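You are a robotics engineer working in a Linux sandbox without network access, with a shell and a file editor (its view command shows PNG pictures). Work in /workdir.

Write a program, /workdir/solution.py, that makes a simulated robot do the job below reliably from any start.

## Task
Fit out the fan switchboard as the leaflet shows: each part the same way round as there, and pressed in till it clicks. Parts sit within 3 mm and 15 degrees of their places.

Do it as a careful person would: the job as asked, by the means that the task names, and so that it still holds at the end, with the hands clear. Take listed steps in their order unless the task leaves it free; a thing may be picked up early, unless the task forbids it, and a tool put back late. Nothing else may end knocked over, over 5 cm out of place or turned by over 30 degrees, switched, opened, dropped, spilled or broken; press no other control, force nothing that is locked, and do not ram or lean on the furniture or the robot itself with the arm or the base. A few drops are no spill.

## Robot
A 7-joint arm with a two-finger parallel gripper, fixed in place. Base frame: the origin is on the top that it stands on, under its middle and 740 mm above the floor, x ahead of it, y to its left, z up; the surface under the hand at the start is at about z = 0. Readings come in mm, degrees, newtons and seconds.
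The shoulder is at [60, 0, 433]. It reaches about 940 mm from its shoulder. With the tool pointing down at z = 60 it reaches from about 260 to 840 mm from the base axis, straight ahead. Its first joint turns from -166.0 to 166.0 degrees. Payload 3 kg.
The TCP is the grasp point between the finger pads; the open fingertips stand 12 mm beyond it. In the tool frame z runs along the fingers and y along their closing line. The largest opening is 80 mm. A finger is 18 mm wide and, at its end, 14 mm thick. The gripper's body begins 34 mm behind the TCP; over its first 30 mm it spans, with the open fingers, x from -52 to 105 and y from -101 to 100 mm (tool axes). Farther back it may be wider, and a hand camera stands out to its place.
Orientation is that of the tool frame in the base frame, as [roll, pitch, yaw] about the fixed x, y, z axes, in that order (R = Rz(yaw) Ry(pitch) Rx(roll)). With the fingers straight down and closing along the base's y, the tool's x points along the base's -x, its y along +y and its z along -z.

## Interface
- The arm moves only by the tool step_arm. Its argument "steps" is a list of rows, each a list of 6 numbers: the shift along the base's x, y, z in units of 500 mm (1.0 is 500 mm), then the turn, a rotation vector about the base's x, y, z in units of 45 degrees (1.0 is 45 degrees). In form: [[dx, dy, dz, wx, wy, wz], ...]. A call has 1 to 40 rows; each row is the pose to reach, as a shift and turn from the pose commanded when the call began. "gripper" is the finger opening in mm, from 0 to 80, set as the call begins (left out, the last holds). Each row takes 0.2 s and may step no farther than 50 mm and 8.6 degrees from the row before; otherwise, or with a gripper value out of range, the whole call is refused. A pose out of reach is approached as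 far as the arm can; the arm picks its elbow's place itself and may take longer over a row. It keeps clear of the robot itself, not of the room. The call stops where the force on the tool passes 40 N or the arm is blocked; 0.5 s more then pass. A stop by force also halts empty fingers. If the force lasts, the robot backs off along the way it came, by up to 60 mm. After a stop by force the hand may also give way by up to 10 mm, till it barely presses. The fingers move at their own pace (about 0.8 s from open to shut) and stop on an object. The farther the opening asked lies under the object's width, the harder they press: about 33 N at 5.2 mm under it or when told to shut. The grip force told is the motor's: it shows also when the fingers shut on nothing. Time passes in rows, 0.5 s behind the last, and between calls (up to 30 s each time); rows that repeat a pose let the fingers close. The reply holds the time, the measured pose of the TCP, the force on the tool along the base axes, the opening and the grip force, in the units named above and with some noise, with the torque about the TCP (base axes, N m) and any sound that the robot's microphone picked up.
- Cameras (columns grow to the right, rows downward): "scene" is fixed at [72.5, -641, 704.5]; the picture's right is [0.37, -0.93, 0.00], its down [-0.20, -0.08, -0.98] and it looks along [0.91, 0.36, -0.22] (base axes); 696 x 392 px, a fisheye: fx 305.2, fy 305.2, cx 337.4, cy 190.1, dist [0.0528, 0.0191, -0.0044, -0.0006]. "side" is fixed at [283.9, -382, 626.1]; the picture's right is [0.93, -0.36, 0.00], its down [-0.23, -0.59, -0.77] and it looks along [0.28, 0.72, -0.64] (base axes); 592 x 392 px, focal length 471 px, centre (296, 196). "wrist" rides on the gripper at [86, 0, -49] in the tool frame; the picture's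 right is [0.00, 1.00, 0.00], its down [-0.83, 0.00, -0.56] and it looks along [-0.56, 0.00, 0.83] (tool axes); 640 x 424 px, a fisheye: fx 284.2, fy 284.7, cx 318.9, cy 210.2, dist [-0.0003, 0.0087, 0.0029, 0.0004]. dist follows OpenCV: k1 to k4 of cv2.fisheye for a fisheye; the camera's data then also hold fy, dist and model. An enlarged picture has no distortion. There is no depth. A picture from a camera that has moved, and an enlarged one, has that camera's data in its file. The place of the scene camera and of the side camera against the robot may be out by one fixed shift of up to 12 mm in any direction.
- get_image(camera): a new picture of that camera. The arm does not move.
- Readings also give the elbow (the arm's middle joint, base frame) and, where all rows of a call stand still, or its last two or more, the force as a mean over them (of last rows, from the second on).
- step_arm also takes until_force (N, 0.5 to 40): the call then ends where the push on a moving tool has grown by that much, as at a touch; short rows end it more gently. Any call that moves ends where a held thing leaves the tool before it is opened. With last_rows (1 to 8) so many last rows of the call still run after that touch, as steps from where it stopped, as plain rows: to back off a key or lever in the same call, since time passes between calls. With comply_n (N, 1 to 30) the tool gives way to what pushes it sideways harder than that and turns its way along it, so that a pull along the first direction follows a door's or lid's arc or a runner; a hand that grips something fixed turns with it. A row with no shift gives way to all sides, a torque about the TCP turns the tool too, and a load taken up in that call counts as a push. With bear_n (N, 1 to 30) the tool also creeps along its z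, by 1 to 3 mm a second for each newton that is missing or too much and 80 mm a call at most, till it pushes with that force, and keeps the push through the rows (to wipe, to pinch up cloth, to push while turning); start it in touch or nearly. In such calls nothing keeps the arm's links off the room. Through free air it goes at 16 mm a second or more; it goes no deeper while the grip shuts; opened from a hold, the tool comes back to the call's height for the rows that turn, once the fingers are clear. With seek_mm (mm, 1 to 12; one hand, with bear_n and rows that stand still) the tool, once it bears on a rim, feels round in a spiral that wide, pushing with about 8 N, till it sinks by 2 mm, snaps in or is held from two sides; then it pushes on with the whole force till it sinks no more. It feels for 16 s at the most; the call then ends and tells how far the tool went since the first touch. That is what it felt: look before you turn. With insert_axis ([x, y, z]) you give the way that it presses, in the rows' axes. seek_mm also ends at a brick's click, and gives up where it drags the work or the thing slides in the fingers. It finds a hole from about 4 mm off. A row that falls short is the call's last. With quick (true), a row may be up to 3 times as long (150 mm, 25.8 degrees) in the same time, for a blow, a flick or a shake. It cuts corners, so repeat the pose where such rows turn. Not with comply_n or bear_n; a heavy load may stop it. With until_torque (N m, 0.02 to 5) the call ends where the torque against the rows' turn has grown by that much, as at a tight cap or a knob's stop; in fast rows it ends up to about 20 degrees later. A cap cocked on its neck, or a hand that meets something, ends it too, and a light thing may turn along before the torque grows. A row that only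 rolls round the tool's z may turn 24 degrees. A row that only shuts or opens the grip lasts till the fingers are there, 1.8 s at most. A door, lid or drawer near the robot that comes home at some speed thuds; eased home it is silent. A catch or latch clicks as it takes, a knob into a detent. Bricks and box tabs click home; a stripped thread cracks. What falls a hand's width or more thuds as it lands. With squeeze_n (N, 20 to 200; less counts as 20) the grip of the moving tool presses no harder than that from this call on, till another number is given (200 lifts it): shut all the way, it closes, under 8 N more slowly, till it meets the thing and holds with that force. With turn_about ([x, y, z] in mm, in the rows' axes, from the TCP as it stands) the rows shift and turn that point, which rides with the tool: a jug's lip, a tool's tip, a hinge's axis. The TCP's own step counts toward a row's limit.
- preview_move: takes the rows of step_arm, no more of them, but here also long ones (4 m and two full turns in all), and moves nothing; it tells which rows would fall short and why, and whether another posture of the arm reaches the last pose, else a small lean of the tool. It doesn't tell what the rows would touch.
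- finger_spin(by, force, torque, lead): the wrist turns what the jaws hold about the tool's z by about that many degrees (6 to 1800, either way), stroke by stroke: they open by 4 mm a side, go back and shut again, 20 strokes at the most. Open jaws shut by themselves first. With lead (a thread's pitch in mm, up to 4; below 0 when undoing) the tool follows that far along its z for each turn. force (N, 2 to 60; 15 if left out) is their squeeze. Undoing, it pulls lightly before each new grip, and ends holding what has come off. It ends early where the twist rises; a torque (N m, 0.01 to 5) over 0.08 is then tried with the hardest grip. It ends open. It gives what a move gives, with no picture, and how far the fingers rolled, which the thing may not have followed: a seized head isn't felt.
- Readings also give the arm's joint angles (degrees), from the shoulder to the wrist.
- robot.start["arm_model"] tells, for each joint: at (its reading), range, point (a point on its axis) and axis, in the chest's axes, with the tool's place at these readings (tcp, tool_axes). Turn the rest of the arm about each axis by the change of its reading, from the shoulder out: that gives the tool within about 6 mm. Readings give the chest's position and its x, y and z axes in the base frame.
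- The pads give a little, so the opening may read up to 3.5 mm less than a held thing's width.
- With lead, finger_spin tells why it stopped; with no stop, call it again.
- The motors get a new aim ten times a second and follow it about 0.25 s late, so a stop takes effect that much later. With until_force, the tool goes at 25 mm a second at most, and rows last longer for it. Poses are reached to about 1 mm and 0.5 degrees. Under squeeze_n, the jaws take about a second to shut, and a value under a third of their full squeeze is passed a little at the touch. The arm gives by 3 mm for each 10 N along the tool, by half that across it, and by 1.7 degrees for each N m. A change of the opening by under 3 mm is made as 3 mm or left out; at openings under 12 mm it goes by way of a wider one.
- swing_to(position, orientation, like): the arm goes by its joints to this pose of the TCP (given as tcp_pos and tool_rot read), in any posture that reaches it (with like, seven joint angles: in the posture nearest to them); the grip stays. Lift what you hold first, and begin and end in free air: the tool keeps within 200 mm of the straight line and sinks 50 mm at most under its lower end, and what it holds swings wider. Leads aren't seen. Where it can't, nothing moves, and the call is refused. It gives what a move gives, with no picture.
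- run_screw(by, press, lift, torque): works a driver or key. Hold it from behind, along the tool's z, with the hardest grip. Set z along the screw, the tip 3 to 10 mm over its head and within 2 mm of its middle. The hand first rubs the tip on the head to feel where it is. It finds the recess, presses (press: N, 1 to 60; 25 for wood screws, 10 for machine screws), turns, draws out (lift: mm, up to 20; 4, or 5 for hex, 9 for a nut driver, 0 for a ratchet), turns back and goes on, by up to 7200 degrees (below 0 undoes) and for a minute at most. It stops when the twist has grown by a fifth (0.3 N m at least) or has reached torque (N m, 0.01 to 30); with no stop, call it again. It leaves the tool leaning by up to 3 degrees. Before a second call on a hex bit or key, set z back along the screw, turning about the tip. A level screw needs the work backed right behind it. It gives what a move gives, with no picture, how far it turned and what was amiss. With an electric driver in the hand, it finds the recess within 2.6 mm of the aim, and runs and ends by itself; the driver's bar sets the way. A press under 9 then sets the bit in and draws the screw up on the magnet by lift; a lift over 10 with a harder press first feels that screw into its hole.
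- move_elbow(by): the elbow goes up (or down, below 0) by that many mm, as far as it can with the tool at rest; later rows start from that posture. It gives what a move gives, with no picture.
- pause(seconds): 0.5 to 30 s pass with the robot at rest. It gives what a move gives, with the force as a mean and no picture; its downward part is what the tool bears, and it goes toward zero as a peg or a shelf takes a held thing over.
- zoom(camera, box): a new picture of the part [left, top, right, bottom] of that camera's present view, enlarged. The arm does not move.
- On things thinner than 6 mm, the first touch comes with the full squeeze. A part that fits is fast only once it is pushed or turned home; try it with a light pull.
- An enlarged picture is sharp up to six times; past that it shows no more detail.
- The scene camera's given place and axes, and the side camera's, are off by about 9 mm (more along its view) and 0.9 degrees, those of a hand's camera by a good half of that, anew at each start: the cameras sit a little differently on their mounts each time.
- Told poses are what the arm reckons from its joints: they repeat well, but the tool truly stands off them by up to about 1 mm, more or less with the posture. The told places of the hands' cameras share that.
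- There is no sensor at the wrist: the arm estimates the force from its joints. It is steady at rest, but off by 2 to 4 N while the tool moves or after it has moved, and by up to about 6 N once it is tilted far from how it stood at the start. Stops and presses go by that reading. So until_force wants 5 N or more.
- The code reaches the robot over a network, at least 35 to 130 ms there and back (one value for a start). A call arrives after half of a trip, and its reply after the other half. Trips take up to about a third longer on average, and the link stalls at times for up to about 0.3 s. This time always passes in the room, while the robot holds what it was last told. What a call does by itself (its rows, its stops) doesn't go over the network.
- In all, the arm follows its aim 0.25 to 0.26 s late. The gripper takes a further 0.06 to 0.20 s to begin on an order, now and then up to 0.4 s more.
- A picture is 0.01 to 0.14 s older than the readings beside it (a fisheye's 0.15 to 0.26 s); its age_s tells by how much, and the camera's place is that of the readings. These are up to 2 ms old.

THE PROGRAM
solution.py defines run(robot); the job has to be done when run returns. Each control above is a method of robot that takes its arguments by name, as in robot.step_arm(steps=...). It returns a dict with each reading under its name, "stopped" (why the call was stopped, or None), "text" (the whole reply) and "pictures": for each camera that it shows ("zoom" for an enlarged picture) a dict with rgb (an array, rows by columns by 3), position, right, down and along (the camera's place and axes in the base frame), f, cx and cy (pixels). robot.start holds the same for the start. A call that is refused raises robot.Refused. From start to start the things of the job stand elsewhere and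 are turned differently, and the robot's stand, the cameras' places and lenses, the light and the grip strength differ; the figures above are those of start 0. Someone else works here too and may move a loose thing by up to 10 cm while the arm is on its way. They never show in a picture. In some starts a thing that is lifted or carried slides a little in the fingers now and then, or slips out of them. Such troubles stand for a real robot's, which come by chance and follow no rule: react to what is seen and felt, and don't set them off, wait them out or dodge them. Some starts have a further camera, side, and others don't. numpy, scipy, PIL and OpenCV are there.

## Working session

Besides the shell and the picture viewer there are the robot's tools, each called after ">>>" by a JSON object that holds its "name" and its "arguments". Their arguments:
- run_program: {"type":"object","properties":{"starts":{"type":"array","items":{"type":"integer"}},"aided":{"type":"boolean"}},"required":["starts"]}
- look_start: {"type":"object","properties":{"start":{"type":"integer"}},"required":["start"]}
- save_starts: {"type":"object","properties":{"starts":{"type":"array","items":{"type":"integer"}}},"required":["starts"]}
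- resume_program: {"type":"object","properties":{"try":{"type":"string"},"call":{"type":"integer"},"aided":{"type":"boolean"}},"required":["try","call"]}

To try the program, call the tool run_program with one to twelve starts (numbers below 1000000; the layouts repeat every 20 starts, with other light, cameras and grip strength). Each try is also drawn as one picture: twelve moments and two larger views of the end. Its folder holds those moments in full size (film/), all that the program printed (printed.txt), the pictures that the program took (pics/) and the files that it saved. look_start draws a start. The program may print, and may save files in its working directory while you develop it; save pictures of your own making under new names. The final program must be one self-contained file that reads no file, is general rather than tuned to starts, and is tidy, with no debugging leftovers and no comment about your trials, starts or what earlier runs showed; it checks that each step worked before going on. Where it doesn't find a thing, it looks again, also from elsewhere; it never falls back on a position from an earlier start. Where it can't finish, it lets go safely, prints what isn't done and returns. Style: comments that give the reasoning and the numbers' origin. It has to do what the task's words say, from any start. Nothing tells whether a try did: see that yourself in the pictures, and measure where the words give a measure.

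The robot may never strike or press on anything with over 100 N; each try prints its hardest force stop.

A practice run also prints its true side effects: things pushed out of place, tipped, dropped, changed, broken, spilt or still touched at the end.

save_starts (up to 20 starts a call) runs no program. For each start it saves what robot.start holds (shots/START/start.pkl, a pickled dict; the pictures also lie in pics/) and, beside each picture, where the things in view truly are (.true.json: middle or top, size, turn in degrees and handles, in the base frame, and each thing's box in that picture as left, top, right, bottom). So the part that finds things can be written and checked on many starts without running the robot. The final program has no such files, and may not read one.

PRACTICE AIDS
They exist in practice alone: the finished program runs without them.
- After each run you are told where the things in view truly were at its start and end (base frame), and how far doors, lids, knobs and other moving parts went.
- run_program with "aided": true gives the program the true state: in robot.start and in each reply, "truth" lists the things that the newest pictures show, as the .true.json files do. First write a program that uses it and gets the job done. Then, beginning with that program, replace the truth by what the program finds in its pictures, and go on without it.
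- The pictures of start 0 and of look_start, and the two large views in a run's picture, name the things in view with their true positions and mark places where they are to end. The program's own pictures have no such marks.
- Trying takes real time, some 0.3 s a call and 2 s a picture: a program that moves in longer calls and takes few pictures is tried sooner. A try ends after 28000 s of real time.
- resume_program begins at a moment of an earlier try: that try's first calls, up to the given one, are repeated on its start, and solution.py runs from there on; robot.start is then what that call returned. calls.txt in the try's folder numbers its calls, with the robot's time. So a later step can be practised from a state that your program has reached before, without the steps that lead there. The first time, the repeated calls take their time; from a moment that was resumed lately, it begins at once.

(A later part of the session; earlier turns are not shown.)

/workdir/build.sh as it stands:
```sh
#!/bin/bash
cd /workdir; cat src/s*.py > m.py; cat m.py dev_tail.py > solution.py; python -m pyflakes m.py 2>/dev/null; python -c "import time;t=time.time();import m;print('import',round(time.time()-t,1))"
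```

```bash
cd /workdir && cat src/s5_bench.py src/s6_plan.py
```

```text
# ---------------------------------------------------------------- the bench

def skin(solids, spacing):
    """Points that cover the solids' surfaces, corners included."""
    points = []
    for face in (face for solid in solids for face in solid.faces):
        for a, b in zip(face[1:], face[2:]):
            count = int(2 * max(norm(a - face[0]), norm(b - face[0])) / spacing) + 1
            shares = np.array([(i, j) for i in range(count + 1) for j in range(count + 1 - i)]) / count
            points.append(face[0] + shares @ np.array([a - face[0], b - face[0]]))
    points = np.vstack(points)
    thinned = np.unique(np.floor(points / spacing), axis=0, return_index=True)[1]
    return np.vstack([points[thinned]] + [solid.corners for solid in solids])


FINGER_SKIN = skin(hand_solids(0)[1:2], 6)
BODY_SKIN = np.vstack([skin(HAND_BODY[:3], 10), skin(HAND_BODY[3:], 25)])
LINK_SKIN = 65 * unit([p for p in itertools.product((-1, 0, 1), (-1, 0, 1), (-1, 0)) if any(p)])
# The elbow's housing stands out by 120 mm, and the robot may put it 50 mm aside of where it is expected.
ELBOW_SKIN = 170 * heading(np.arange(0, 360, 30))

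HOVER = 45  # height over a hold from which the camera checks the part
WALL_HEIGHT = 2000
MAP_CELL, MAP_COUNT = 2, 1100
MAP_GRID = level_grid(np.zeros(3), MAP_COUNT, MAP_CELL).astype(np.float32)


def cells(points):
    index = (points[..., :2] / MAP_CELL + MAP_COUNT // 2 + 0.5).astype(int).clip(0, MAP_COUNT - 1)
    return index[..., 1], index[..., 0]


def stamp(relief, points):
    """Raise the relief under the points' hull to their top."""
    rows, columns = cells(points)
    window = relief[rows.min():rows.max() + 1, columns.min():columns.max() + 1]
    hull = cv2.convexHull(np.c_[columns - columns.min(), rows - rows.min()].astype(np.int32))
    np.maximum(window, cv2.fillConvexPoly(np.zeros_like(window), hull, float(points[:, 2].max())), out=window)


def widened(relief, margin):
    size = 2 * round(margin / MAP_CELL) + 1
    return cv2.dilate(relief, cv2.getStructuringElement(cv2.MORPH_ELLIPSE, (size, size)))


def headroom(relief, points):
    return (points[..., 2] - relief[cells(points)]).min(-1)


def hand_room(relief, tools, openings):
    """The least height of the hand over the relief at each pose, less a margin of 3 for its body."""
    finger = FINGER_SKIN + np.reshape(openings, (-1, 1, 1)) / 2 * Y
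    fingers = np.concatenate([finger, finger * (1, -1, 1)], 1)
    return np.minimum(headroom(relief, apply(tools, fingers)), headroom(relief, apply(tools, BODY_SKIN)) - 3)


def link_room(relief, links):
    points = (links[:, :, None] + LINK_SKIN).reshape(len(links), -1, 3)
    return np.minimum(headroom(relief, points), headroom(relief, links[:, -1:] + ELBOW_SKIN)) - 10


class Space:
    """Where the hand and the arm fit among the things on the bench, but for the piece that is handled."""

    def __init__(self, bench, without=None):
        self.bench, relief = bench, bench.relief(without)
        # Things stand within 2 mm of where they were seen, and a moving arm strays by up to 10.
        self.near, self.wide = widened(relief, 2), widened(relief, 11)

    def rate(self, tools, openings):
        """The cost of working at each pose: its strain and more where it is tight; inf where it cannot be done."""
        openings, cost = np.broadcast_to(openings, len(tools)), np.full(len(tools), np.inf)
        fits = hand_room(self.near, tools, openings) > 1
        if fits.any():
            tools, openings = tools[fits], openings[fits]
            _, strain, links = postures(tools)
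            # The hand comes from above and leaves that way.
            strain = np.maximum(strain, postures(raised(tools, HOVER))[1])
            strain += (hand_room(self.wide, tools, openings) < 1) + 1.5 * (link_room(self.wide, links) < 0)
            for T in self.bench.mishaps:
                strain += 2 * ((norm(tools[:, :3, 3] - T[:3, 3]) < 20) & (norm(turn_of(tools @ inverse(T))) < 14))
            cost[fits] = np.where(link_room(self.near, links) > 0, strain, np.inf)
        return cost

    def route_cost(self, tools, opening, load):
        """A route keeps a wide margin all along, but where it leads out of or into a tight place."""
        _, strain, links = postures(tools)

        def free(relief, clearance):
            room = np.minimum(hand_room(relief, tools, opening), link_room(relief, links) + clearance)
            if load is not None:
                room = np.minimum(room, headroom(relief, apply(tools, load)))
            return (room > clearance) & np.isfinite(strain)

        roomy = free(self.wide, 12)
        if roomy.all():
            return strain.max()
        fits, inner = free(self.near, 1), np.flatnonzero(roomy)
        if not fits[fits.argmax():].all() or (len(inner) and not roomy[inner[0]:inner[-1]].all()):
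            return np.inf
        return strain[fits].max() + 6 * (~roomy).sum() + 20 * (~fits).sum()

    def routes(self, start, goal, opening, load=None):
        """The two best free ways from start to a point above the goal: straight up, then across.

        `load` holds points of a carried part in the tool's frame. As any careful person would,
        the arm carries it low, and where it would do no harm if it fell.
        """
        a, b = polar(start), polar(goal)
        arc = np.radians(max(a[1], b[1]))  # mm for each degree of bearing
        length, turn = norm((b - a)[:3] * (arc, 1, 1)), abs(b - a)[[0, 3, 4, 5]].sum()
        options = []
        for aside, outward in itertools.product([0] if load is None else [0, 90, -90, 180, -180], [0, 90, -90, 180]):
            bulge = np.hypot(aside, outward)
            shares = np.linspace(0, 1, int(max((length + bulge) / 30, turn / 8)) + 2)[:, None]
            way = a + (b - a) * shares + np.sin(np.pi * shares) * (aside / arc, outward, 0, 0, 0, 0)
            risk = 0 if load is None else self.bench.drop_risk(SHOULDER + heading(way[:, 0]) * way[:, 1:2])
            options += [(risk + bulge / 200 + lift / 60, min(a[2], b[2]) + lift, way)
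                        for lift in (0, 15, 30, 45, 60, 80, 120, 170, 230, 300)]
        found = [(90, None)] * 2
        for cost, height, way in sorted(options, key=lambda option: option[0]):
            if cost < found[1][0]:
                tools = np.array([from_polar((*row[:2], max(row[2], height), *row[3:])) for row in way])
                found = sorted([*found, (cost + self.route_cost(tools, opening, load), tools)], key=lambda way: way[0])
        return [tools for _, tools in found[:2] if tools is not None]


class Piece:
    """One part, and where it was last seen or put."""

    def __init__(self, kind, T):
        self.kind, self.pose = kind, T
        self.shifts = 0  # how often it was moved only to get a better hold of it
        self.setbacks = 0

    @property
    def corners(self):
        return apply(self.pose, self.kind.corners)

    @property
    def middle(self):
        return apply(self.pose, self.kind.middle)

    @property
    def upright(self):
        return self.pose[2, 2] > 0.97

    @property
    def perched(self):
        """Whether it rests on anything but the table alone."""
        return norm(apply(self.kind.settled(self.pose), self.kind.corners) - self.corners).max() > 4


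class Bench:
    """What is known of the table and of the things on it."""

    def __init__(self):
        self.board = self.leaflet = None
        self.loose, self.fitted = [], {}
        self.mishaps = []  # tool poses that could not be reached, or at which something went wrong
        self.bare = np.zeros((MAP_COUNT, MAP_COUNT), bool)
        self.clutter = np.zeros(self.bare.shape, np.float32)
        # Till the leaflet is found, anything may be as tall as that.
        self.fixed = np.full(self.bare.shape, LEAFLET_HEIGHT, np.float32)

    def furnish(self, board, leaflet):
        self.board, self.leaflet = board, leaflet
        x, y, _ = np.moveaxis((MAP_GRID - leaflet[:3, 3]) @ leaflet[:3, :3], -1, 0)
        # The margins cover the error of the leaflet's measured pose.
        wedge = ((y + 6) * LEAFLET_SLOPE).clip(0, LEAFLET_HEIGHT + 5) * (abs(x) < LEAFLET_WIDTH / 2 + 12)
        # Beyond the job's share of the bench stand the walls, behind and to the left,
        # and to the right another job with a leaflet of its own.
        x, y, _ = np.moveaxis((MAP_GRID - board[:3, 3]) @ board[:3, :3], -1, 0)
        walls = WALL_HEIGHT * ((y > 390) | (x < -590))
        neighbour = np.maximum(120 * (x > 560), (LEAFLET_SLOPE * (y - 160)).clip(0, LEAFLET_HEIGHT) * (x > 470))
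        self.fixed = np.maximum.reduce([wedge, walls, neighbour]).astype(np.float32)
        for solid, T in self.furniture():
            if solid is not LEAFLET:
                stamp(self.fixed, apply(T, solid.corners))

    def furniture(self):
        return ([(solid, self.board) for solid in (BOX, *CLEATS)] + [(LEAFLET, self.leaflet)]
                + [(solid, np.eye(4)) for solid in STAND])

    def pieces(self, without=None):
        return [piece for piece in (*self.loose, *self.fitted.values()) if piece is not without]

    def forget(self, piece):
        self.loose = [other for other in self.loose if other is not piece]

    def wanted(self):
        return Counter(kind for step, (kind, _, _) in enumerate(STEPS) if step not in self.fitted)

    def lost(self):
        return self.wanted() - Counter(piece.kind for piece in self.loose)

    def doubtful(self):
        """The pieces of a kind that is listed too often: one was mistaken, or has been moved and listed twice."""
        surplus = Counter(piece.kind for piece in self.loose) - self.wanted()
        return [piece for piece in self.loose if piece.kind in surplus]

    def blockers(self, near, without=None):
        """The other parts that may hide something near this spot, each solid with its pose."""
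        return [(solid, piece.pose) for piece in self.pieces(without) if norm(piece.middle - near) < 130
                for solid in piece.kind.solids]

    def relief(self, without=None):
        """A map of heights."""
        relief = np.maximum(self.fixed, self.clutter)
        for piece in self.pieces(without):
            for solid in piece.kind.solids:
                stamp(relief, apply(piece.pose, solid.corners))
        return relief

    def drop_risk(self, way):
        """The cost of carrying a part over these points: 1 for each 100 mm over the furniture, and more
        near the wide holes, through which a narrow part would fall into the hollow board for good."""
        risk = 1.0 * (self.fixed[cells(way)] > 0)
        for step, (kind, place, _) in enumerate(STEPS):
            if kind in (REGULATOR, SOCKET) and step not in self.fitted:
                risk += 6 * (1 - norm((way - apply(self.board, np.array(place)))[:, :2]) / 80).clip(0)
        return norm(np.diff(way, axis=0)) @ risk[1:] / 100

    def fallen(self, view, kind, spot, reach, without=None):
        scenery = [(piece.kind.solids + piece.kind.marks, piece.pose) for piece in self.pieces(without)
                   if norm(piece.middle - spot) < reach + 80]
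        T = locate_fallen(view, kind, spot, reach, self.furniture() + self.blockers(spot, without), scenery)
        if T is None:
            return None
        # One picture tells depth poorly, but nothing lies under the table.
        sight = view.eye - apply(T, kind.middle)
        T = pose(sight / sight[2] * max(0, -apply(T, kind.corners)[:, 2].min())) @ T
        return T if Piece(kind, T).perched else kind.settled(T)

    def seek_fallen(self, view, spot, reach):
        for kind in self.lost():
            T = self.fallen(view, kind, spot, reach)
            if T is not None:
                self.loose.append(Piece(kind, T))

    def scan(self, view, spot, thorough):
        """Bring the loose parts, the bare table and the clutter round the spot up to date.

        A thorough scan also seeks lost parts on the board, and leaning on other things.
        """
        furniture, doubtful = self.furniture(), self.doubtful()
        for piece in self.loose:
            blockers = furniture + self.blockers(piece.middle, piece)
            if view.sees(piece.corners, blockers).mean() > 0.9 and piece.middle[2] < BOARD_TOP:
                gone, _ = Patch(view, piece.middle, 1.25, blockers).backdrop_shares(piece.kind.solids, piece.pose)
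                if gone > 0.5 or (piece in doubtful and norm(piece.middle - spot) < 100):
                    self.forget(piece)

        grid = level_grid(spot * (1, 1, 0) + 8 * Z, 240, MAP_CELL)
        known = [(solid, piece.pose) for piece in self.pieces() for solid in piece.kind.solids[:2]]
        seen = view.sees(grid, furniture + known, 4)
        shades = view.shades(grid)
        table = seen & (misfit(shades, 'table') < 0.5)
        odd = ndimage.binary_opening(seen & ~table, np.ones((4, 4)))
        x, y, _ = np.moveaxis(apply(inverse(self.board), grid), -1, 0)
        todo = odd & (x > -560) & (x < 480) & (y > -365) & (y < 360)
        puzzles = [(apply(self.board, (BOARD_TOP + 18) * Z), 120)] if norm(spot - self.board[:3, 3]) < 220 else []
        while todo.any():
            thickness = ndimage.distance_transform_edt(np.pad(todo, 1))[1:-1, 1:-1] * MAP_CELL
            if thickness.max() < 6:
                break
            seed = grid[np.unravel_index(thickness.argmax(), thickness.shape)] * (1, 1, 0)
            found = locate(view, self.wanted(), seed, 22, furniture + self.blockers(seed))
            if found:
                self.loose.append(Piece(*found))
                todo &= view.sees(grid, [(solid, found[1]) for solid in found[0].solids[:2]], 5)
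            else:
                puzzles.append((seed + 20 * Z, 25))
            todo &= norm((grid - seed)[..., :2]) > (6 if found else thickness.max() + 12)
        for middle, reach in puzzles if thorough else ():
            self.seek_fallen(view, middle, reach)

        # What is not recognised counts as tall as the tallest part, but for the red scrap tray of 24 mm.
        red = ndimage.binary_dilation(misfit(shades, 'red', True) < 0.5, iterations=6)
        self.bare[cells(grid[table])], self.clutter[cells(grid[table])] = True, 0
        self.bare[cells(grid[odd])], self.clutter[cells(grid[odd])] = False, np.where(red, 25, 46)[odd]
        # What the pictures showed of a known part is no clutter, and the table goes on under it.
        for piece in self.loose:
            around = level_grid(piece.middle, 60, MAP_CELL)
            around = around[norm(around - piece.middle) < piece.kind.radius + 22]
            self.bare[cells(around)], self.clutter[cells(around)] = True, 0

    def free_spots(self, piece, avoid=None, count=10):
        """Places on the table to put the piece down for a while, with a cost for each: roomy, near, easy to reach."""
        free = ndimage.binary_closing(self.bare[::4, ::4], iterations=2)
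        free &= widened(self.relief(piece), 4)[::4, ::4] == 0
        room, points = ndimage.distance_transform_edt(free) * 4 * MAP_CELL, MAP_GRID[::4, ::4].astype(float)
        from_walls = ndimage.distance_transform_edt(self.fixed[::4, ::4] < WALL_HEIGHT) * 4 * MAP_CELL
        reach = norm((points - SHOULDER)[..., :2])
        cost = (((110 - room).clip(0) / 40) ** 2 + ((260 - from_walls).clip(0) / 80) ** 2
                + ((abs(reach - 510) - 60).clip(0) / 90) ** 2
                + norm(points - piece.middle) / 400 + norm(points - self.board[:3, 3]) / 600)
        cost[room < piece.kind.radius + 25] = np.inf
        if avoid is not None:
            cost[norm(points - avoid) < 170] = np.inf
        spots = []
        while len(spots) < count and np.isfinite(cost.min()):
            best = np.unravel_index(cost.argmin(), cost.shape)
            spots.append((points[best], cost[best]))
            cost[norm(points - points[best]) < 60] = np.inf
        return spots


# ---------------------------------------------------------------- planning a hold

PLAY, TIGHT_PLAY = 14, 8  # how much wider than the part the fingers open
TIP_CLEARANCE = 3         # of the fingertips over the table
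FINGER_CORNERS = hand_solids(0)[0].corners * (1, 0, 1)


class Hold:
    """A way to take a piece: the tool's pose, the width between the pads, and how awkward it is."""

    def __init__(self, piece, tool, width, cost):
        self.tool, self.width, self.cost = tool, width, cost
        self.opening = min(width + PLAY, FULL_OPENING)
        self.held = inverse(tool) @ piece.pose  # the part in the tool's frame
        # Taken across its corners, a part swivels till a flat side lies on each pad.
        self.swivelled = np.ptp(piece.corners @ heading(bearing(tool[:3, 1]) + np.arange(-45, 46, 3)).T, axis=0).min()


class Move:
    """Taking a piece with a hold and bringing it to `goal`: its seat, or a spot on the table."""

    def __init__(self, purpose, hold, goal, cost):
        self.purpose, self.hold, self.goal, self.cost = purpose, hold, goal, cost


def hold_on(piece, corners, closing, tilt, next_floor=None):
    """Close along this level direction, leaning by `tilt` about it, on the outermost of these points of the part.

    The hand is drawn back till its fingertips clear the lowest of them, and also `next_floor`: the
    plane (downward normal, height), in the part's frame, on which the part is to be put.
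    """
    line = heading(closing)
    along = corners @ line
    middle = (corners[along > along.max() - 1.5].mean(0) + corners[along < along.min() + 1.5].mean(0)) / 2
    middle += line * ((along.max() + along.min()) / 2 - middle @ line)
    tool = pose(middle, (closing - 90) * Z) @ STRAIGHT_DOWN @ pose(turn=tilt * Y) @ pose(-PAD_MIDDLE * Z)
    floors = [(Z, corners[:, 2].min())]
    if next_floor:
        up = piece.pose[:3, :3] @ -next_floor[0]
        floors.append((up, up @ piece.pose[:3, 3] + next_floor[1]))
    for up, level in floors:
        tool = pose(up * max(0, level + TIP_CLEARANCE - (apply(tool, FINGER_CORNERS) @ up).min())) @ tool
    return tool, np.ptp(along)


class Planner:
    """Chooses the next move for one piece among the things as they stand now."""

    def __init__(self, bench, piece, avoid=None):
        self.bench, self.piece = bench, piece
        self.rate = Space(bench, piece).rate
        self.spots = bench.free_spots(piece, avoid)

    def holds(self, piece, closings, tilts, next_floor=None, points=None):
        """The feasible holds, the best first. `closings` pairs each closing direction with a cost."""
        points = piece.corners if points is None else points
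        holds = [Hold(piece, *hold_on(piece, points, closing, tilt, next_floor), cost + (tilt / 60) ** 2)
                 for closing, cost in closings for tilt in tilts]
        holds = [hold for hold in holds if hold.width + TIGHT_PLAY < FULL_OPENING]
        if not holds:
            return []
        tools = np.array([hold.tool for hold in holds])
        roomy = self.rate(tools, [hold.opening for hold in holds])
        narrow = self.rate(tools, [hold.width + TIGHT_PLAY for hold in holds]) + 1.5
        for hold, with_play, without in zip(holds, roomy, narrow):
            if without < with_play:
                hold.opening = hold.width + TIGHT_PLAY
            hold.cost += min(with_play, without)
        return sorted((hold for hold in holds if np.isfinite(hold.cost)), key=lambda hold: hold.cost)

    def best_goals(self, purpose, hold, goals, costs):
        """Moves that bring the hold to each goal that the hand can get at, the best first."""
        tools = np.reshape(goals, (-1, 4, 4)) @ inverse(hold.held)
        costs = hold.cost + costs + self.rate(tools, hold.width + TIGHT_PLAY + 2) if goals else []
        return [Move(purpose, hold, goals[k], costs[k]) for k in np.argsort(costs) if np.isfinite(costs[k])]

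    def table_goals(self, down, step=30):
        goals = [(self.piece.kind.resting(down, spot, bearing(spot - SHOULDER) + yaw), cost)
                 for spot, cost in self.spots for yaw in range(0, 360, step)]
        return [goal for goal, _ in goals], np.array([cost for _, cost in goals])

    def fittings(self, piece, seat):
        """From above onto an upright part, and straight down into the seat."""
        if not piece.upright:
            return []
        kind, ahead = piece.kind, bearing(piece.pose[:3, 1])
        closings = ([(ahead + turn, 0) for turn in range(0, 360, 30)] if kind.round else
                    [(ahead, 0), (ahead + 180, 0), (ahead + 90, 2), (ahead - 90, 2)])
        goals = [seat @ pose(turn=turn * Z) for turn in ([0] if kind.marks else kind.turns[::10 if kind.round else 1])]
        # The camera sees the seat best, and the wrist is easiest, with little roll.
        return [move for hold in self.holds(piece, closings, [0], (-Z, kind.grip - TIP_CLEARANCE))
                for move in self.best_goals('fit', hold, goals, np.array(
                    [abs(polar(goal @ inverse(hold.held))[5]) / 300 for goal in goals]))[:1]]

    def turning_holds(self, piece):
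        """Holds that can tip the part a quarter turn toward upright, each with the way it then rests.

        The hand leans one way to take the part and the other way to put it down. It can lean about
        50 degrees with the camera on top and 35 with the camera below, just enough for that.
        """
        kind, axes = piece.kind, piece.pose[:3, :3]
        if piece.upright or piece.perched:
            return []
        down = -axes[2]
        # Let go with a lean, the part drops into its new position by itself: on its foot it
        # topples back only past 20 degrees, and on a side or an end only past 35.
        if down[2] < 0.5:
            rests, leans = [-Z], (0, 4, 8)
        elif kind.round:
            rests, leans = [heading(way) for way in (0, 90, 180, 270)], (0, 4, 8)
        else:
            rests, leans = [rest * (s, s, 1) for rest in kind.downs[1:3] for s in (1, -1)], (0, 7, 14, 21)
        found = []
        for rest in rests:
            hinge = bearing(axes @ np.cross(down, rest))
            tilts = [tilt for tilt in np.arange(-55, 56, 2.5) if abs(tilt) > norm(tipping(down, rest)) - 65]
            for hold in self.holds(piece, [(hinge, 0), (hinge + 180, 0)], tilts, (rest, -(kind.corners @ rest).max())):
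                options = []
                for lean in leans:
                    released = pose(turn=lean * unit(tipping(rest, down)))[:3, :3] @ rest
                    tool = kind.resting(released, np.zeros(3), 0) @ inverse(hold.held)
                    spare = min(apply(T, BODY_SKIN)[:, 2].min() for T in (tool, hold.tool))
                    if spare > 4.5 and apply(tool, FINGER_CORNERS)[:, 2].min() > 1:
                        cost = 1.3 * lean / leans[-1] + (12 - spare).clip(0) / 5 + (norm(tipping(tool[:3, 2], -Z)) / 60) ** 2
                        options.append((cost, lean, released))
                if options:
                    cost, _, released = min(options)
                    hold.cost += cost
                    found.append((hold, released))
        return sorted(found, key=lambda entry: entry[0].cost)

    def turnings(self):
        return [move for hold, down in self.turning_holds(self.piece)[:8]
                for move in self.best_goals('turn', hold, *self.table_goals(down))[:6]]

    def shifting_holds(self):
        """Any hold will do, even a slanting one across the part's corners where the arm barely reaches."""
        piece = self.piece
        level = [(bearing(axis), cost) for axis, cost in zip(piece.pose[:3, :3].T, (0.3, 0, 1.2)) if abs(axis[2]) < 0.3]
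        square = [(way + half, cost) for way, cost in level for half in HALF_TURNS]
        if piece.kind.round and abs(piece.pose[2, 2]) > 0.9:
            square = [(way, 0) for way in range(0, 360, 20)]
        slanting = [(way + off, cost + 1.5 + abs(off) / 15) for way, cost in square[:4]
                    for off in (-45, -30, -20, -10, 10, 20, 30)]
        holds = self.holds(piece, square, range(-50, 51, 5))
        if not holds or holds[0].cost > 2.5:
            holds = sorted(holds + self.holds(piece, slanting, range(-45, 46, 3)), key=lambda hold: hold.cost)
        return holds

    def lifting_holds(self):
        """Holds on as much of a perched part as the fingers can get at, best where its sides face the pads."""
        piece, holds = self.piece, []
        ways = np.arange(0, 360, 7.5)
        local = abs(heading(ways) @ piece.pose[:3, :3])
        facing = np.maximum(norm(local[:, :2]), local[:, 2]) if piece.kind.round else (local * (1, 1, 0.97)).max(1)
        costs = np.degrees(np.arccos(facing.clip(0, 1))) / 12
        points = apply(piece.pose, skin(piece.kind.solids, 3))
        bottom, top = points[:, 2].min(), points[:, 2].max()
        for level in np.arange(bottom, top - 7, 3):
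            closings = [(way, cost + 25 / (top - level)) for way, cost in zip(ways, costs) if cost < costs.min() + 2]
            holds += self.holds(piece, closings, (-20, 0, 20), points=points[points[:, 2] >= level])
        for hold in holds:
            hold.swivelled = min(hold.width, np.ptp(piece.kind.solids[0].corners, axis=0).min())
        return sorted(holds, key=lambda hold: hold.cost)

    def shifts(self, seat=None):
        """Carry the part, lying as it does, to a spot where the next move is easy."""
        piece = self.piece
        holds = self.lifting_holds() if piece.perched else self.shifting_holds()
        goals, costs = self.table_goals(-piece.pose[2, :3])
        moves = sorted((move for hold in holds[:4] for move in self.best_goals('shift', hold, goals, costs)[:10]),
                       key=lambda move: move.cost)
        if seat is None:
            return moves
        outlook = {}
        for move in moves:
            if id(move.goal) not in outlook:
                there = Piece(piece.kind, piece.kind.settled(move.goal))
                following = self.fittings(there, seat) + [hold for hold, _ in self.turning_holds(there)]
                outlook[id(move.goal)] = min([option.cost for option in following] + [6])
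            move.cost += 1.5 + 2 * piece.shifts + outlook[id(move.goal)]
        return moves

    def moves(self, seat):
        """All moves that bring the piece nearer to its seat, the best first."""
        moves = self.fittings(self.piece, seat) + self.turnings()
        if min([move.cost for move in moves] + [np.inf]) > (2.5 if self.piece.upright else 5):
            moves += self.shifts(seat)
        return sorted(moves, key=lambda move: move.cost)
```

```bash
cd /workdir && cat src/s7_job.py; cat dev_tail.py
```

```text
# ---------------------------------------------------------------- the job

# Pictures of these spots, in the board's frame, cover the job's share of the bench.
SEARCH_SPOTS = np.array([(110, -170, 0), (330, -130, 0), (330, 120, 0), (110, 130, 0),
                         (-110, 130, 0), (-340, 130, 0), (-340, -140, 0), (-110, -170, 0)])
PUSH = 30          # the most that the arm can bear down with; a push fit needs up to 25
MOVE_LIMIT = 8     # a part needs five moves at worst: two shifts, two quarter turns and the fitting
SETBACK_LIMIT = 8  # in one step, before it is given up


class Job:
    def __init__(self, robot):
        self.arm, self.bench = Arm(robot), Bench()
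        self.load = None  # the piece in the fingers, and its hold

    # ------------------------------------------------------------ getting about

    def travel(self, goal, then=(), **options):
        """Go to the goal by a free route, if the robot can also go on from there through `then`."""
        arm, bench = self.arm, self.bench
        piece, hold = self.load or (None, None)
        points = apply(hold.held, piece.kind.corners) if piece else None
        opening = max(arm.opening, options.get('gripper', 0))
        space = Space(bench, piece)
        # The pose counts as a mishap till it is reached, so that the next plan prefers another one.
        bench.mishaps.append([goal, *then][-1])
        for attempt in range(2):
            ways = space.routes(arm.tool, goal, opening, points)
            if len(ways) > attempt and arm.follow(ways[attempt], goal, then, **options):
                bench.mishaps.pop()
                return True
        return False

    def face(self, spot, distance, side=None):
        """Aim the camera at a spot from this distance; if a side is given, looking about that way.

        With the fingers straight down the camera looks 34 degrees off the vertical, clear of the lamps' glare.
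        """
        relief = Space(self.bench).wide
        sides = np.arange(0, 360, 15)
        tools = np.array([pose(turn=way * Z) @ STRAIGHT_DOWN for way in sides])
        aim = apply(self.arm.camera, distance * Z)
        tools[:, :3, 3] = spot - tools[:, :3, :3] @ aim
        sight = apply(tools, aim + np.linspace(0.25, 1, 20)[:, None] * (self.arm.camera[:3, 3] - aim))
        _, cost, links = postures(tools)
        cost += 5 * (headroom(relief, sight) < 0)
        cost[(hand_room(relief, tools, FULL_OPENING) < 20) | (link_room(relief, links) < 0)] = np.inf
        if side is None:
            cost += [abs(polar(tool)[5] - polar(self.arm.tool)[5]) / 200 + abs(polar(tool)[5]) / 200 for tool in tools]
        else:
            cost += (wrap(sides - side) / 30) ** 2
        return any(self.travel(tools[k], gripper=FULL_OPENING) for k in np.argsort(cost)[:4] if np.isfinite(cost[k]))

    # ------------------------------------------------------------ finding things

    def find_board(self):
        """Look round from well above everything till the board is in view."""
        arm = self.arm
        start = polar(arm.tool)[0]
        for roll, around in itertools.product((0, 60, -60), (start, 0, 45, -45, 90, -90, 135, -135)):
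            if not self.travel(from_polar((around, 420, 380, 0, 0, roll)), gripper=FULL_OPENING):
                continue
            for guess in board_guesses(arm.look()):
                view = arm.look(apply(guess, BOARD_TOP * Z), 180)
                board, support = fit_board(view, guess)
                if support > 0.75:
                    return view, pose((*board[:2, 3], 0), bearing(board[:3, 0]) * Z)
        raise Setback('the board is nowhere to be seen')

    def survey(self):
        """Find the board and the leaflet, calibrate the camera and look the whole bench over."""
        arm, bench = self.arm, self.bench
        view, board = self.find_board()
        views, top = [view], apply(board, BOARD_TOP * Z)
        facing, leaflet = bearing(board[:3, 1]), None
        for side in (facing, facing + 40, facing - 40):
            if self.face(apply(board, 100 * Y), 500, side):
                views.append(arm.look(top, 170))
                board, arm.mount = calibrate(views, board, arm.mount)
                leaflet = find_leaflet(arm.look(), board)
                if leaflet is not None:
                    break
        if leaflet is None:
            raise Setback('the leaflet is nowhere to be seen')
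        bench.furnish(board, leaflet)
        for side in (facing - 90, facing, facing + 90):
            if self.face(top, 230, side):
                views.append(arm.look(top, 150))
                board, arm.mount = calibrate(views, board, arm.mount)
        bench.furnish(board, leaflet)
        for spot in apply(board, SEARCH_SPOTS):
            self.scan(spot, thorough=False)

    def scan(self, spot, side=None, thorough=True):
        spot = spot * (1, 1, 0)
        if self.face(spot, 380, side):
            self.bench.scan(self.arm.look(spot, 170), spot, thorough)

    def search(self, kind, near):
        """Scan from `near` outward, and from other sides, till no part of this kind is lost."""
        bench = self.bench
        spots = [near, bench.board[:3, 3], *apply(bench.board, SEARCH_SPOTS)]
        views = [(norm((spot - near)[:2]) / 120 + rank, spot, turn)
                 for spot in spots for rank, turn in enumerate((None, 70, -70, 180))]
        # Likeliest of all, it has been taken for a part of another kind.
        views += [(0.5, piece.middle, None) for piece in bench.doubtful()]
        for _, spot, turn in sorted(views, key=lambda view: view[0]):
            if kind in bench.lost():
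                self.scan(spot, turn and bearing(spot - SHOULDER) + turn)

    def confirm(self, piece):
        """Look at the piece from close by and note what it is and how it lies. Tells whether its marks were read."""
        bench, expected = self.bench, piece.pose
        view = self.arm.look(piece.middle, 60)
        blockers = bench.furniture() + bench.blockers(piece.middle, piece)
        T, support = settle(view, piece.kind, expected, blockers)
        found = None if piece.perched else locate(
            view, bench.wanted(), piece.middle * (1, 1, 0), 25, blockers, None if piece.setbacks else piece.kind)
        if not found and support < 0.85:
            fallen = bench.fallen(view, piece.kind, piece.middle, 25, piece)
            found = None if fallen is None else (piece.kind, fallen)
        # Its edges alone must do where it sticks in its seat, or where glare washes out its colours.
        if not found and support < 0.75:
            bench.forget(piece)
            raise Setback(f'the {piece.kind.name} is not where it was')
        kind, T = found or (piece.kind, T)
        if kind is not piece.kind:
            piece.kind, piece.pose = kind, T
            raise Setback(f'the part in view is a {kind.name}')
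        piece.pose = kind.twin(T, expected)
        if kind.round and kind.marks:
            # Only the pointer tells a knob's face from its foot.
            if (view.eye - piece.middle) @ piece.pose[:3, 2] < 0:
                other_end = read_marks(view, kind, kind.flipped(piece.pose))
                piece.pose = piece.pose if other_end is None else other_end
            elif piece.upright and piece.setbacks and read_marks(view, kind, piece.pose) is None:
                piece.pose = kind.flipped(piece.pose)
        marked = read_marks(view, kind, piece.pose)
        if marked is not None:
            piece.pose = marked
        return marked is not None

    # ------------------------------------------------------------ handling

    def approach(self, piece, plan):
        """Hover over the piece for the best move that `plan` offers, till a look confirms that move."""
        seen = read = False
        for _ in range(6):
            moves = plan()
            if not moves:
                break
            near = [move for move in moves if move.cost < moves[0].cost + 1 and self.hovers(move.hold)]
            if near and seen:
                if near[0].purpose == 'fit' and not read:
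                    self.bench.mishaps.append(near[0].hold.tool)
                    raise Setback(f'the marks on the {piece.kind.name} cannot be read')
                return [move for move in moves if move.hold is near[0].hold]
            holds = list(dict.fromkeys(move.hold for move in moves))[:3]
            seen = any(self.travel(raised(hold.tool, HOVER), [hold.tool], gripper=hold.opening) for hold in holds)
            if seen:
                # If this look fails, the next one is to come from another side.
                self.bench.mishaps.append(raised(self.arm.tool, -HOVER))
                read = self.confirm(piece)
                self.bench.mishaps.pop()
        return []

    def hovers(self, hold):
        shift, turn = difference(self.arm.tool, raised(hold.tool, HOVER))
        return norm(shift) < 15 and norm(turn) < 16

    def take(self, piece, hold):
        arm = self.arm
        self.bench.mishaps.append(hold.tool)
        arm.move([raised(hold.tool, HOVER)], gripper=hold.opening)
        if arm.feel(hold.tool) > 3:
            raise Setback('the fingers met something on the way down')
        arm.wait(gripper=0)
        # The fingers centre the part between them; along the pads it sits as the hand happened to stop.
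        miss = inverse(arm.tool) @ hold.tool
        hold.held = pose(miss[:3, 3] * (1, 0, 1), turn_of(miss) * Y) @ hold.held
        hold.width = np.clip(arm.opening + 1, hold.swivelled, hold.width)
        self.load = piece, hold
        if not self.gripping():
            self.release(hold.opening)
            raise Setback(f'the fingers did not close on the {piece.kind.name} as planned')
        arm.move([raised(arm.tool, 20)], step=10)
        self.check_grip()
        self.bench.mishaps.pop()

    def gripping(self):
        """The pads give, so the opening reads up to 3.5 under the part's width."""
        return self.load is not None and -7 < self.arm.opening - self.load[1].width < 2.5

    def check_grip(self):
        if not self.gripping():
            raise Slip(f'the {self.load[0].kind.name} is not in the fingers as planned')

    def carry(self, goals, height):
        """Bring the load to this height over the first of the goals that can be reached; gives that goal."""
        _, hold = self.load
        for goal in goals[:6]:
            tool = goal @ inverse(hold.held)
            if self.travel(raised(tool, height), [tool]):
                self.check_grip()
                return goal
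        raise Setback('there is no way to carry the part on')

    def release(self, opening):
        arm = self.arm
        arm.wait(3, gripper=min(opening, FULL_OPENING))
        self.load = None
        arm.move([raised(arm.tool, HOVER)], step=15)

    def put_down(self, goals):
        piece, hold = self.load
        goal = self.carry(goals, 35)
        left = self.arm.feel(raised(goal @ inverse(hold.held), 0.5))
        self.check_grip()
        # The part may have slid down between the pads, or righted itself there if it was perched.
        if left > (20 if piece.perched else 12):
            raise Setback('something is in the way on the table')
        # Once let go, it settles on the nearest of its flat sides.
        piece.pose = piece.kind.settled(goal)
        self.release(hold.width + TIGHT_PLAY + 2)

    def line_up(self, goal):
        """From one picture of the held part and the board: the tool's pose that would have the part home.

        Errors of the camera and the arm shift both alike, so they drop out.
        """
        arm, bench = self.arm, self.bench
        piece, hold = self.load
        kind = piece.kind
        view = arm.look(apply(arm.tool @ hold.held, kind.middle), 75)
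        # Between the pads it can slide along them and turn about the closing line, but little else.
        # One picture tells depth poorly, so the hold as taken counts unless the edges speak against it.
        fits = [fit_edges(view, kind.solids, arm.tool @ hold.held, spread, arm.tool @ pose(PAD_MIDDLE * Z))
                for spread in ((1, 1, 2.5, 0.7, 2, 0.7), (4, 1, 8, 1, 15, 1))]
        T, support = fits[0] if fits[0][1] > fits[1][1] - 0.08 else fits[1]
        if support < 0.55:
            raise Setback(f'the {kind.name} is not seen in the fingers')
        marked = read_marks(view, kind, T)
        hold.held = inverse(arm.tool) @ (T if marked is None else marked)
        home = self.seat_in(view, goal, [(solid, T) for solid in kind.solids]) @ inverse(hold.held)
        if norm(difference(arm.tool, home)[1]) > 15:
            raise Setback(f'the {kind.name} has turned in the fingers')
        return home

    def seat_in(self, view, seat, blockers):
        """Where this view has the seat, going by the board's rim, its empty holes and the parts already fitted."""
        bench = self.bench
        solids = BOARD_LINES + [solid.shifted(STEPS[step][1]) for step, piece in bench.fitted.items()
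                                for solid in piece.kind.solids[0 if piece.kind.round else 1:]]
        # The board has a millimetre or two of play between its cleats.
        board, support = fit_edges(view, solids, bench.board, (3, 3, 1.5, 0.2, 0.2, 1),
                                   frame(seat[:3, 3], bench.board[:3, :3]), blockers)
        return board @ inverse(bench.board) @ seat if support > 0.5 else seat

    def press_in(self, home):
        """Push the part down till it clicks. Tells whether it went in; if not, it is still held over the rim."""
        arm = self.arm
        piece, hold = self.load
        arm.clicked = False
        arm.feel(home)
        self.check_grip()
        # A small spiral finds the hole if the part has landed on its rim.
        arm.wait(10, bear_n=PUSH, seek_mm=3)
        arm.ease()
        for regrip in (False, True):
            height = arm.tool[2, 3] - home[2, 3]
            if arm.clicked or height > piece.kind.depth - 2.5:
                break
            if regrip:
                # The fingers may hold it askew, or have slid down onto the seat: take it anew, higher up.
                arm.wait(3, gripper=hold.width + TIGHT_PLAY)
                arm.move([raised(home, max(height, 0) + 3)])
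                arm.wait(gripper=0)
            if not arm.clicked:
                arm.wait(10, bear_n=PUSH)
                arm.ease()
        return arm.clicked or arm.tool[2, 3] - home[2, 3] < 1

    def fit(self, goals, step):
        arm, bench = self.arm, self.bench
        piece, hold = self.load
        kind = piece.kind
        for _ in range(3):
            # 25 over its seat's rim the part clears everything that is already fitted.
            goal = self.carry(goals, kind.depth + 25)
            home = self.line_up(goal)
            arm.move([raised(home, kind.depth + 5)], step=10)
            if self.press_in(home):
                break
            arm.move([raised(home, kind.depth + 25)], step=10)
        else:
            if kind.round and not kind.marks:
                # A plain knob that finds no shaft is upside down.
                hold.held, piece.pose = kind.flipped(hold.held), kind.flipped(piece.pose)
            raise Setback(f'the {kind.name} does not go in')
        piece.pose = goal
        self.release(hold.width + TIGHT_PLAY + 1)
        self.verify(piece, goal)
        bench.forget(piece)
        bench.fitted[step] = piece

    def verify(self, piece, goal):
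        """See that the part, now let go, sits down on its seat and the right way round."""
        arm, bench, kind = self.arm, self.bench, piece.kind
        view = arm.look(piece.middle, 75)
        seat = self.seat_in(view, goal, [(solid, goal) for solid in kind.solids])
        blockers = [(BOX, seat @ inverse(goal) @ bench.board)] + bench.blockers(piece.middle, piece)
        T, support = fit_edges(view, kind.solids, seat, (0.5, 0.5, 8, 1, 1, 1), seat, blockers)
        if support < 0.6:
            if not arm.clicked:
                bench.forget(piece)
                raise Setback(f'the {kind.name} is not seen in its seat')
            T = seat
        marked = read_marks(view, kind, T)
        T = T if marked is None else marked
        shift, turn = difference(seat, T)
        # The task allows 3 mm and 15 degrees; a part that has not clicked stands about 2 mm proud.
        if norm(shift) > (2.7 if arm.clicked else 1.4) or norm(turn) > 12:
            piece.pose = goal @ inverse(seat) @ T
            raise Setback(f'the {kind.name} does not sit right')

    def advance(self, piece, step):
        """Make one move for the piece: stand it up, shift it or fit it, or else clear a neighbour away."""
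        bench = self.bench
        seat = bench.board @ pose(STEPS[step][1])
        moves = self.approach(piece, lambda: Planner(bench, piece).moves(seat))
        if not moves:
            piece, moves = self.approach_neighbour(piece)
        self.take(piece, moves[0].hold)
        goals = [move.goal for move in moves]
        if moves[0].purpose == 'fit':
            self.fit(goals, step)
        else:
            self.put_down(goals)
            piece.shifts += moves[0].purpose == 'shift'

    def approach_neighbour(self, piece):
        """The nearest loose part within the hand's span of this one that can be shifted, and the moves for that."""
        bench = self.bench
        for other in sorted(bench.loose, key=lambda other: norm(other.middle - piece.middle))[1:]:
            if norm(other.middle - piece.middle) < 140:
                moves = self.approach(other, lambda: Planner(bench, other, piece.middle).shifts())
                if moves:
                    return other, moves
        raise Setback(f'the {piece.kind.name} cannot be got at')

    def recover(self):
        """After a setback: put down what is still held, free the fingers and rise."""
        arm, bench = self.arm, self.bench
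        arm.wait(4)
        arm.ease()
        if self.load:
            piece, hold = self.load
            if arm.opening > 6:
                try:
                    arm.move([raised(arm.tool, 25)], step=10)
                    planner = Planner(bench, piece)
                    moves = planner.best_goals('shift', hold, *planner.table_goals(-piece.pose[2, :3]))
                    return self.put_down([move.goal for move in moves[:5]] + [piece.pose])
                except Setback:
                    arm.feel(raised(arm.tool, -arm.tool[2, 3]))
                    arm.wait(3, gripper=min(arm.opening + PLAY, FULL_OPENING))
            bench.forget(piece)
            self.load = None
        arm.step(between(arm.tool, raised(arm.tool, HOVER), 15))

    def next_piece(self, kind):
        """One that has fallen on the board must go first; else the least troublesome and the furthest along."""
        return min((piece for piece in self.bench.loose if piece.kind is kind), default=None, key=lambda piece: (
            not piece.perched, piece.setbacks, not piece.upright, piece.shifts == 0, norm(piece.middle - SHOULDER)))

    def complete(self, step):
        """Work on one step till its part is fitted, looking again after each setback."""
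        kind, near, piece, setbacks = STEPS[step][0], self.bench.board[:3, 3], None, 0
        while setbacks < SETBACK_LIMIT:
            try:
                if setbacks:
                    self.recover()
                    self.scan(near)
                self.search(kind, near)
                for _ in range(MOVE_LIMIT):
                    piece = self.next_piece(kind)
                    if piece is None:
                        print(f'Step {step + 1}: no {kind.name} is to be seen.')
                        return
                    self.advance(piece, step)
                    piece.setbacks = 0
                    if step in self.bench.fitted:
                        return
                raise Setback(f'the {kind.name} gets no nearer to its seat')
            except Setback as trouble:
                print(f'Step {step + 1}: {trouble}.')
                near = self.arm.tool[:3, 3]
                # Slips come by chance, so they are less of a reason to give up.
                setbacks += 0.25 if isinstance(trouble, Slip) else 1
                if piece:
                    piece.setbacks += 1
        self.retire()

    def assemble(self):
        """The leaflet's steps in their order, then once more those that were given up while the bench was fuller."""
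        for step, (_, _, base) in 2 * list(enumerate(STEPS)):
            if step not in self.bench.fitted and (base is None or base in self.bench.fitted):
                self.complete(step)

    def retire(self):
        """Let go of whatever is still held and take the hand well clear."""
        with contextlib.suppress(Setback):
            if self.load:
                self.recover()
            self.travel(from_polar((polar(self.arm.tool)[0], 420, 330, 0, 0, 0)), gripper=FULL_OPENING)


def run(robot):
    job = Job(robot)
    for _ in range(3):
        try:
            job.survey()
        except Setback as trouble:
            print(f'Survey: {trouble}.')
        else:
            job.assemble()
            break
    job.retire()
    left = [kind.name for step, (kind, _, _) in enumerate(STEPS) if step not in job.bench.fitted]
    print(f'Not fitted: {", ".join(left)}.' if left else 'All parts are fitted.')


# ---- development only: record all calls for replay, trace, checkpoint
import pickle as _pickle, time as _time, traceback as _tb, zlib as _zlib, os as _os, sys as _sys
_run = run
np.set_printoptions(suppress=True, precision=1, linewidth=200)
_logf = None
def _log(*a):
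    if _logf: print(*a, file=_logf, flush=True)
_print = print
def print(*a, **k):
    _print(*a, **k)
    if 'file' not in k: _log('PRINT', *a)


class _Recorder:
    def __init__(self, robot):
        self.r, self.Refused, self.start = robot, robot.Refused, robot.start
        self.f = open('calls.pkl', 'wb'); self.n = 0
        self.dump('start', {}, robot.start)

    def dump(self, name, kw, reply):
        if isinstance(reply, dict):
            reply = dict(reply)
            reply['pictures'] = {k: dict(p, rgb=cv2.imencode('.png', p['rgb'])[1]) for k, p in (reply.get('pictures') or {}).items() if k in ('wrist', 'zoom')}
        _pickle.dump((name, kw, reply), self.f); self.f.flush()

    def __getattr__(self, name):
        def call(**kw):
            self.n += 1
            try:
                reply = getattr(self.r, name)(**kw)
            except self.Refused as e:
                self.dump(name, kw, str(e)); _log('      REFUSED', self.n, name, e); raise
            self.dump(name, kw, reply)
            if name == 'preview_move' and 'fall short' in reply['text']:
                _log('      PREVIEW', self.n, reply['text'][reply['text'].find('('):][:160].replace('\n', ' '))
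            if name == 'swing_to': _log('      swing', self.n)
            if reply.get('stopped') or 'heard' in reply['text'] or 'bear_n' in kw:
                _log('      call', self.n, 't', reply.get('clock'), {k: v for k, v in kw.items() if k != 'steps'}, reply.get('tcp_pos'), 'F', reply.get('wrist_force'), 'w', reply.get('width'),
                      '|'.join(l[:90] for l in reply['text'].split('\n') if l.startswith(('heard', 'stopped', 'the tool'))))
            return reply
        return call


_R = None
def _pp(T): return f'{T[:3, 3]} up{T[2, 2]:.2f} y{bearing(T[:3, 1]):.0f}'
def _dd(a, b):
    D = inverse(a) @ b
    return f'{D[:3, 3]} {turn_of(D)}'
def _wrap(cls, name, before=None, after=None):
    if not hasattr(cls, name): return
    f = getattr(cls, name)
    def g(self, *a, **k):
        s = before(self, *a, **k) if before else None
        try: r = f(self, *a, **k)
        except Setback as e:
            if not getattr(e, 'logged', 0): _log('   SETBACK', _R.n, 'in', name, e); e.logged = 1
            raise
        if after: after(self, r, s, *a, **k)
        return r
    setattr(cls, name, g)
_sup = []
_fe = fit_edges
def fit_edges(*a, **k):
    r = _fe(*a, **k); _sup.append(round(float(r[1]), 2)); del _sup[:-5]; return r
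def _state(j):
    b = j.bench
    P = lambda p: (KINDS.index(p.kind), {k: v for k, v in p.__dict__.items() if k != 'kind'})
    return dict(mount=j.arm.mount, camera=j.arm.camera, board=b.board, leaflet=b.leaflet, bare=b.bare, clutter=b.clutter, loose=[P(p) for p in b.loose], fitted={s: P(p) for s, p in b.fitted.items()})
def _restore(j, S):
    def P(e):
        p = Piece(KINDS[e[0]], None); p.__dict__.update(e[1]); return p
    b = j.bench; j.arm.mount = S['mount']; j.arm.camera = S['camera']; b.furnish(S['board'], S['leaflet']); b.bare, b.clutter = S['bare'], S['clutter']
    b.loose = [P(e) for e in S['loose']]; b.fitted = {s: P(e) for s, e in S['fitted'].items()}
def _adv(j, piece, step):
    if _logf: open(f'ck_{_R.n:04d}.z', 'wb').write(_zlib.compress(_pickle.dumps(_state(j)), 1))
    _log(f'== {_R.n} t{j.arm.reading["clock"]:.0f} step {step} {piece.kind.name} {_pp(piece.pose)}')
_wrap(Job, 'advance', _adv)
_wrap(Job, 'survey', None, lambda j, r, s: _log('survey', _R.n, _pp(j.bench.board), 'mount', _dd(np.eye(4), j.arm.mount), len(j.bench.loose), 'parts', 'leaflet', _pp(j.bench.leaflet @ pose((0, 96.5, 0)))))
_wrap(Job, 'scan', lambda j, *a, **k: list(j.bench.loose), lambda j, r, s, spot, *a, **k: _log('   scan', _R.n, spot[:2].round(), '+', [f'{p.kind.name} {p.middle.round()} up{p.pose[2,2]:.1f}' for p in j.bench.loose if p not in s], '-', [p.kind.name for p in s if p not in j.bench.loose]))
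_wrap(Job, 'confirm', lambda j, p: p.pose, lambda j, r, s, p: _log('   confirm', _R.n, _dd(s, p.pose), _sup[-3:]))
_wrap(Job, 'take', None, lambda j, r, s, p, h: _log('   take', _R.n, polar(h.tool).round(), f'w {h.width:.1f} reads {j.arm.opening} cost {h.cost:.1f}'))
_wrap(Job, 'put_down', None, lambda j, r, s, *a: _log('   put', _R.n, polar(j.arm.tool).round()))
_wrap(Job, 'seat_in', None, lambda j, r, s, v, seat, *a: _log('      seat', _dd(seat, r), _sup[-1:]))
_wrap(Job, 'line_up', lambda j, *a: j.arm.tool @ j.load[1].held, lambda j, r, s, *a: _log('   line_up', _R.n, 'in hand', _dd(s, j.arm.tool @ j.load[1].held), _sup[-3:-1], 'home', _dd(j.arm.tool, r)))
_wrap(Job, 'press_in', None, lambda j, r, s, home, *a: _log('   press', _R.n, r, _dd(home, j.arm.tool), 'F', j.arm.reading['wrist_force']))
_df = difference; _last = [None]
def difference(a, b):
    _last[0] = r = _df(a, b); return r
_wrap(Job, 'verify', None, lambda j, r, s, *a: _log('   verify', _R.n, *_last[0], _sup[-2:], 'clicked' if j.arm.clicked else 'NOCLICK'))
for _n in ('approach', 'carry', 'fit', 'recover', 'release', 'travel'): _wrap(Job, _n)


def run(robot):
    global _R, _logf
    t = _time.process_time(); _logf = open('log.txt', 'w')
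    if 'wrist' not in (robot.start.get('pictures') or {}):
        robot.start['pictures'] = robot.get_image(camera='wrist')['pictures']
        S = _pickle.loads(_zlib.decompress(open(open('/workdir/resume.txt').read().strip(), 'rb').read()))
        Job.survey = lambda j: _restore(j, S)
        robot.start['pictures']['wrist']['position'] = apply(frame(robot.start['tcp_pos'], Rotation.from_euler('xyz', robot.start['tool_rot'], degrees=True).as_matrix()), S['camera'][:3, 3])
    _R = _Recorder(robot)
    try:
        _run(_R)
    except Exception:
        _log(_tb.format_exc()); _print(_tb.format_exc()[-300:])
    print('calls', _R.n, 'cpu', round(_time.process_time() - t))


# ---- test of the recovery: let go of the part over the board
_DROPS = float(open('/workdir/drops.txt').read()) if _os.path.exists('/workdir/drops.txt') else 0
_J = [None, False, None, {}]
def _fit_before(j, goals, step):
    if _J[2] is None: _J[2] = np.random.default_rng(int(abs(j.bench.board[0, 3]) * 1000))
    _J[0] = j; _J[1] = step not in _J[3] and _J[2].random() < _DROPS; _J[3][step] = 1
_wrap(Job, 'fit', _fit_before)
_wrap(Job, 'press_in', lambda j, *a: _J.__setitem__(1, False))
_st = Arm.step
def _step(self, poses, **options):
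    j, armed, rng, _ = _J
    if armed and j.load:
        local = [apply(inverse(j.bench.board) @ T @ j.load[1].held, j.load[0].kind.middle) for T in poses]
        over = [k for k, p in enumerate(local) if abs(p[0]) < 135 and abs(p[1]) < 105 and (k == 0 or norm(p - local[k - 1]) > 1)]
        if over and rng.random() < 0.5:
            k = rng.choice(over); _J[1] = False
            _st(self, poses[:k + 1])
            _log('   INJECT', _R.n, j.load[0].kind.name, local[k])
            _st(self, [raised(pose(rng.normal(0, 5, 3)) @ poses[min(k + 1, len(poses) - 1)], 8)] * 2, gripper=self.opening + 8)
            _st(self, [raised(self.tool, 10)] * 3)
            return 'TEST left the tool'
    return _st(self, poses, **options)
Arm.step = _step
_rc = Job.recover
def _recover(j):
    if j.load and j.arm.opening > j.load[1].width + 3:
        j.arm.move([raised(j.arm.tool, 30)]); j.arm.wait(gripper=0)
    return _rc(j)
Job.recover = _recover
_wrap(Bench, 'fallen', None, lambda b, r, s, v, kind, spot, reach, *a: _log('      fallen', _R.n, kind.name, reach, None if r is None else _pp(inverse(b.board) @ r)))
```

```bash
cd /workdir && ./build.sh && awk 'length>120{print FILENAME": "FNR": "length}' src/*.py; cat ed.py; (python t_route.py - 0 1 2 3 4 5 6 7 8 9 > tr_a.txt 2>&1 &) ; python t_route.py - 10 11 12 13 14 15 16 17 18 19 > tr_b.txt 2>&1; sleep 20; cut -c1-200 tr_a.txt tr_b.txt | tail -60
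```

```text
import 0.8
src/s6_plan.py: 124: 125
def sub(f,a,b,n=1):
    f=f if '/' in f else __import__('glob').glob(f'src/{f}*')[0]
    s=open(f).read(); assert a in s,(f,a); assert n==0 or s.count(a)==1,('not unique',a); open(f,'w').write(s.replace(a,b))
def between(f,a,b,new):
    f=f if '/' in f else __import__('glob').glob(f'src/{f}*')[0]
    s=open(f).read(); i=s.index(a); j=s.index(b,i) if b else len(s); open(f,'w').write(s[:i]+new+s[j:])
start 0 None moves 24 worst 3.2
start 1 None moves 27 worst 4.8
start 2 None moves 23 worst 3.2
start 3 None moves 28 worst 4.9
start 4 None moves 26 worst 2.4
start 5 None moves 26 worst 2.8
start 6 None moves 21 worst 3.4
start 7 None moves 26 worst 4.8
start 8 None moves 24 worst 4.2
start 9 None moves 26 worst 4.1
mean length, over board, near holes, height [484.44  73.7    0.   111.81]
start 10 None moves 24 worst 4.5
start 11 None moves 24 worst 3.3
start 12 None moves 22 worst 4.1
start 13 None moves 26 worst 3.9
start 14 None moves 25 worst 3.3
start 15 None moves 25 worst 2.6
start 16 None moves 26 worst 3.9
start 17 None moves 26 worst 2.8
start 18 None moves 26 worst 3.0
start 19 None moves 23 worst 2.6
mean length, over board, near holes, height [472.31  66.79   0.   111.84]
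```

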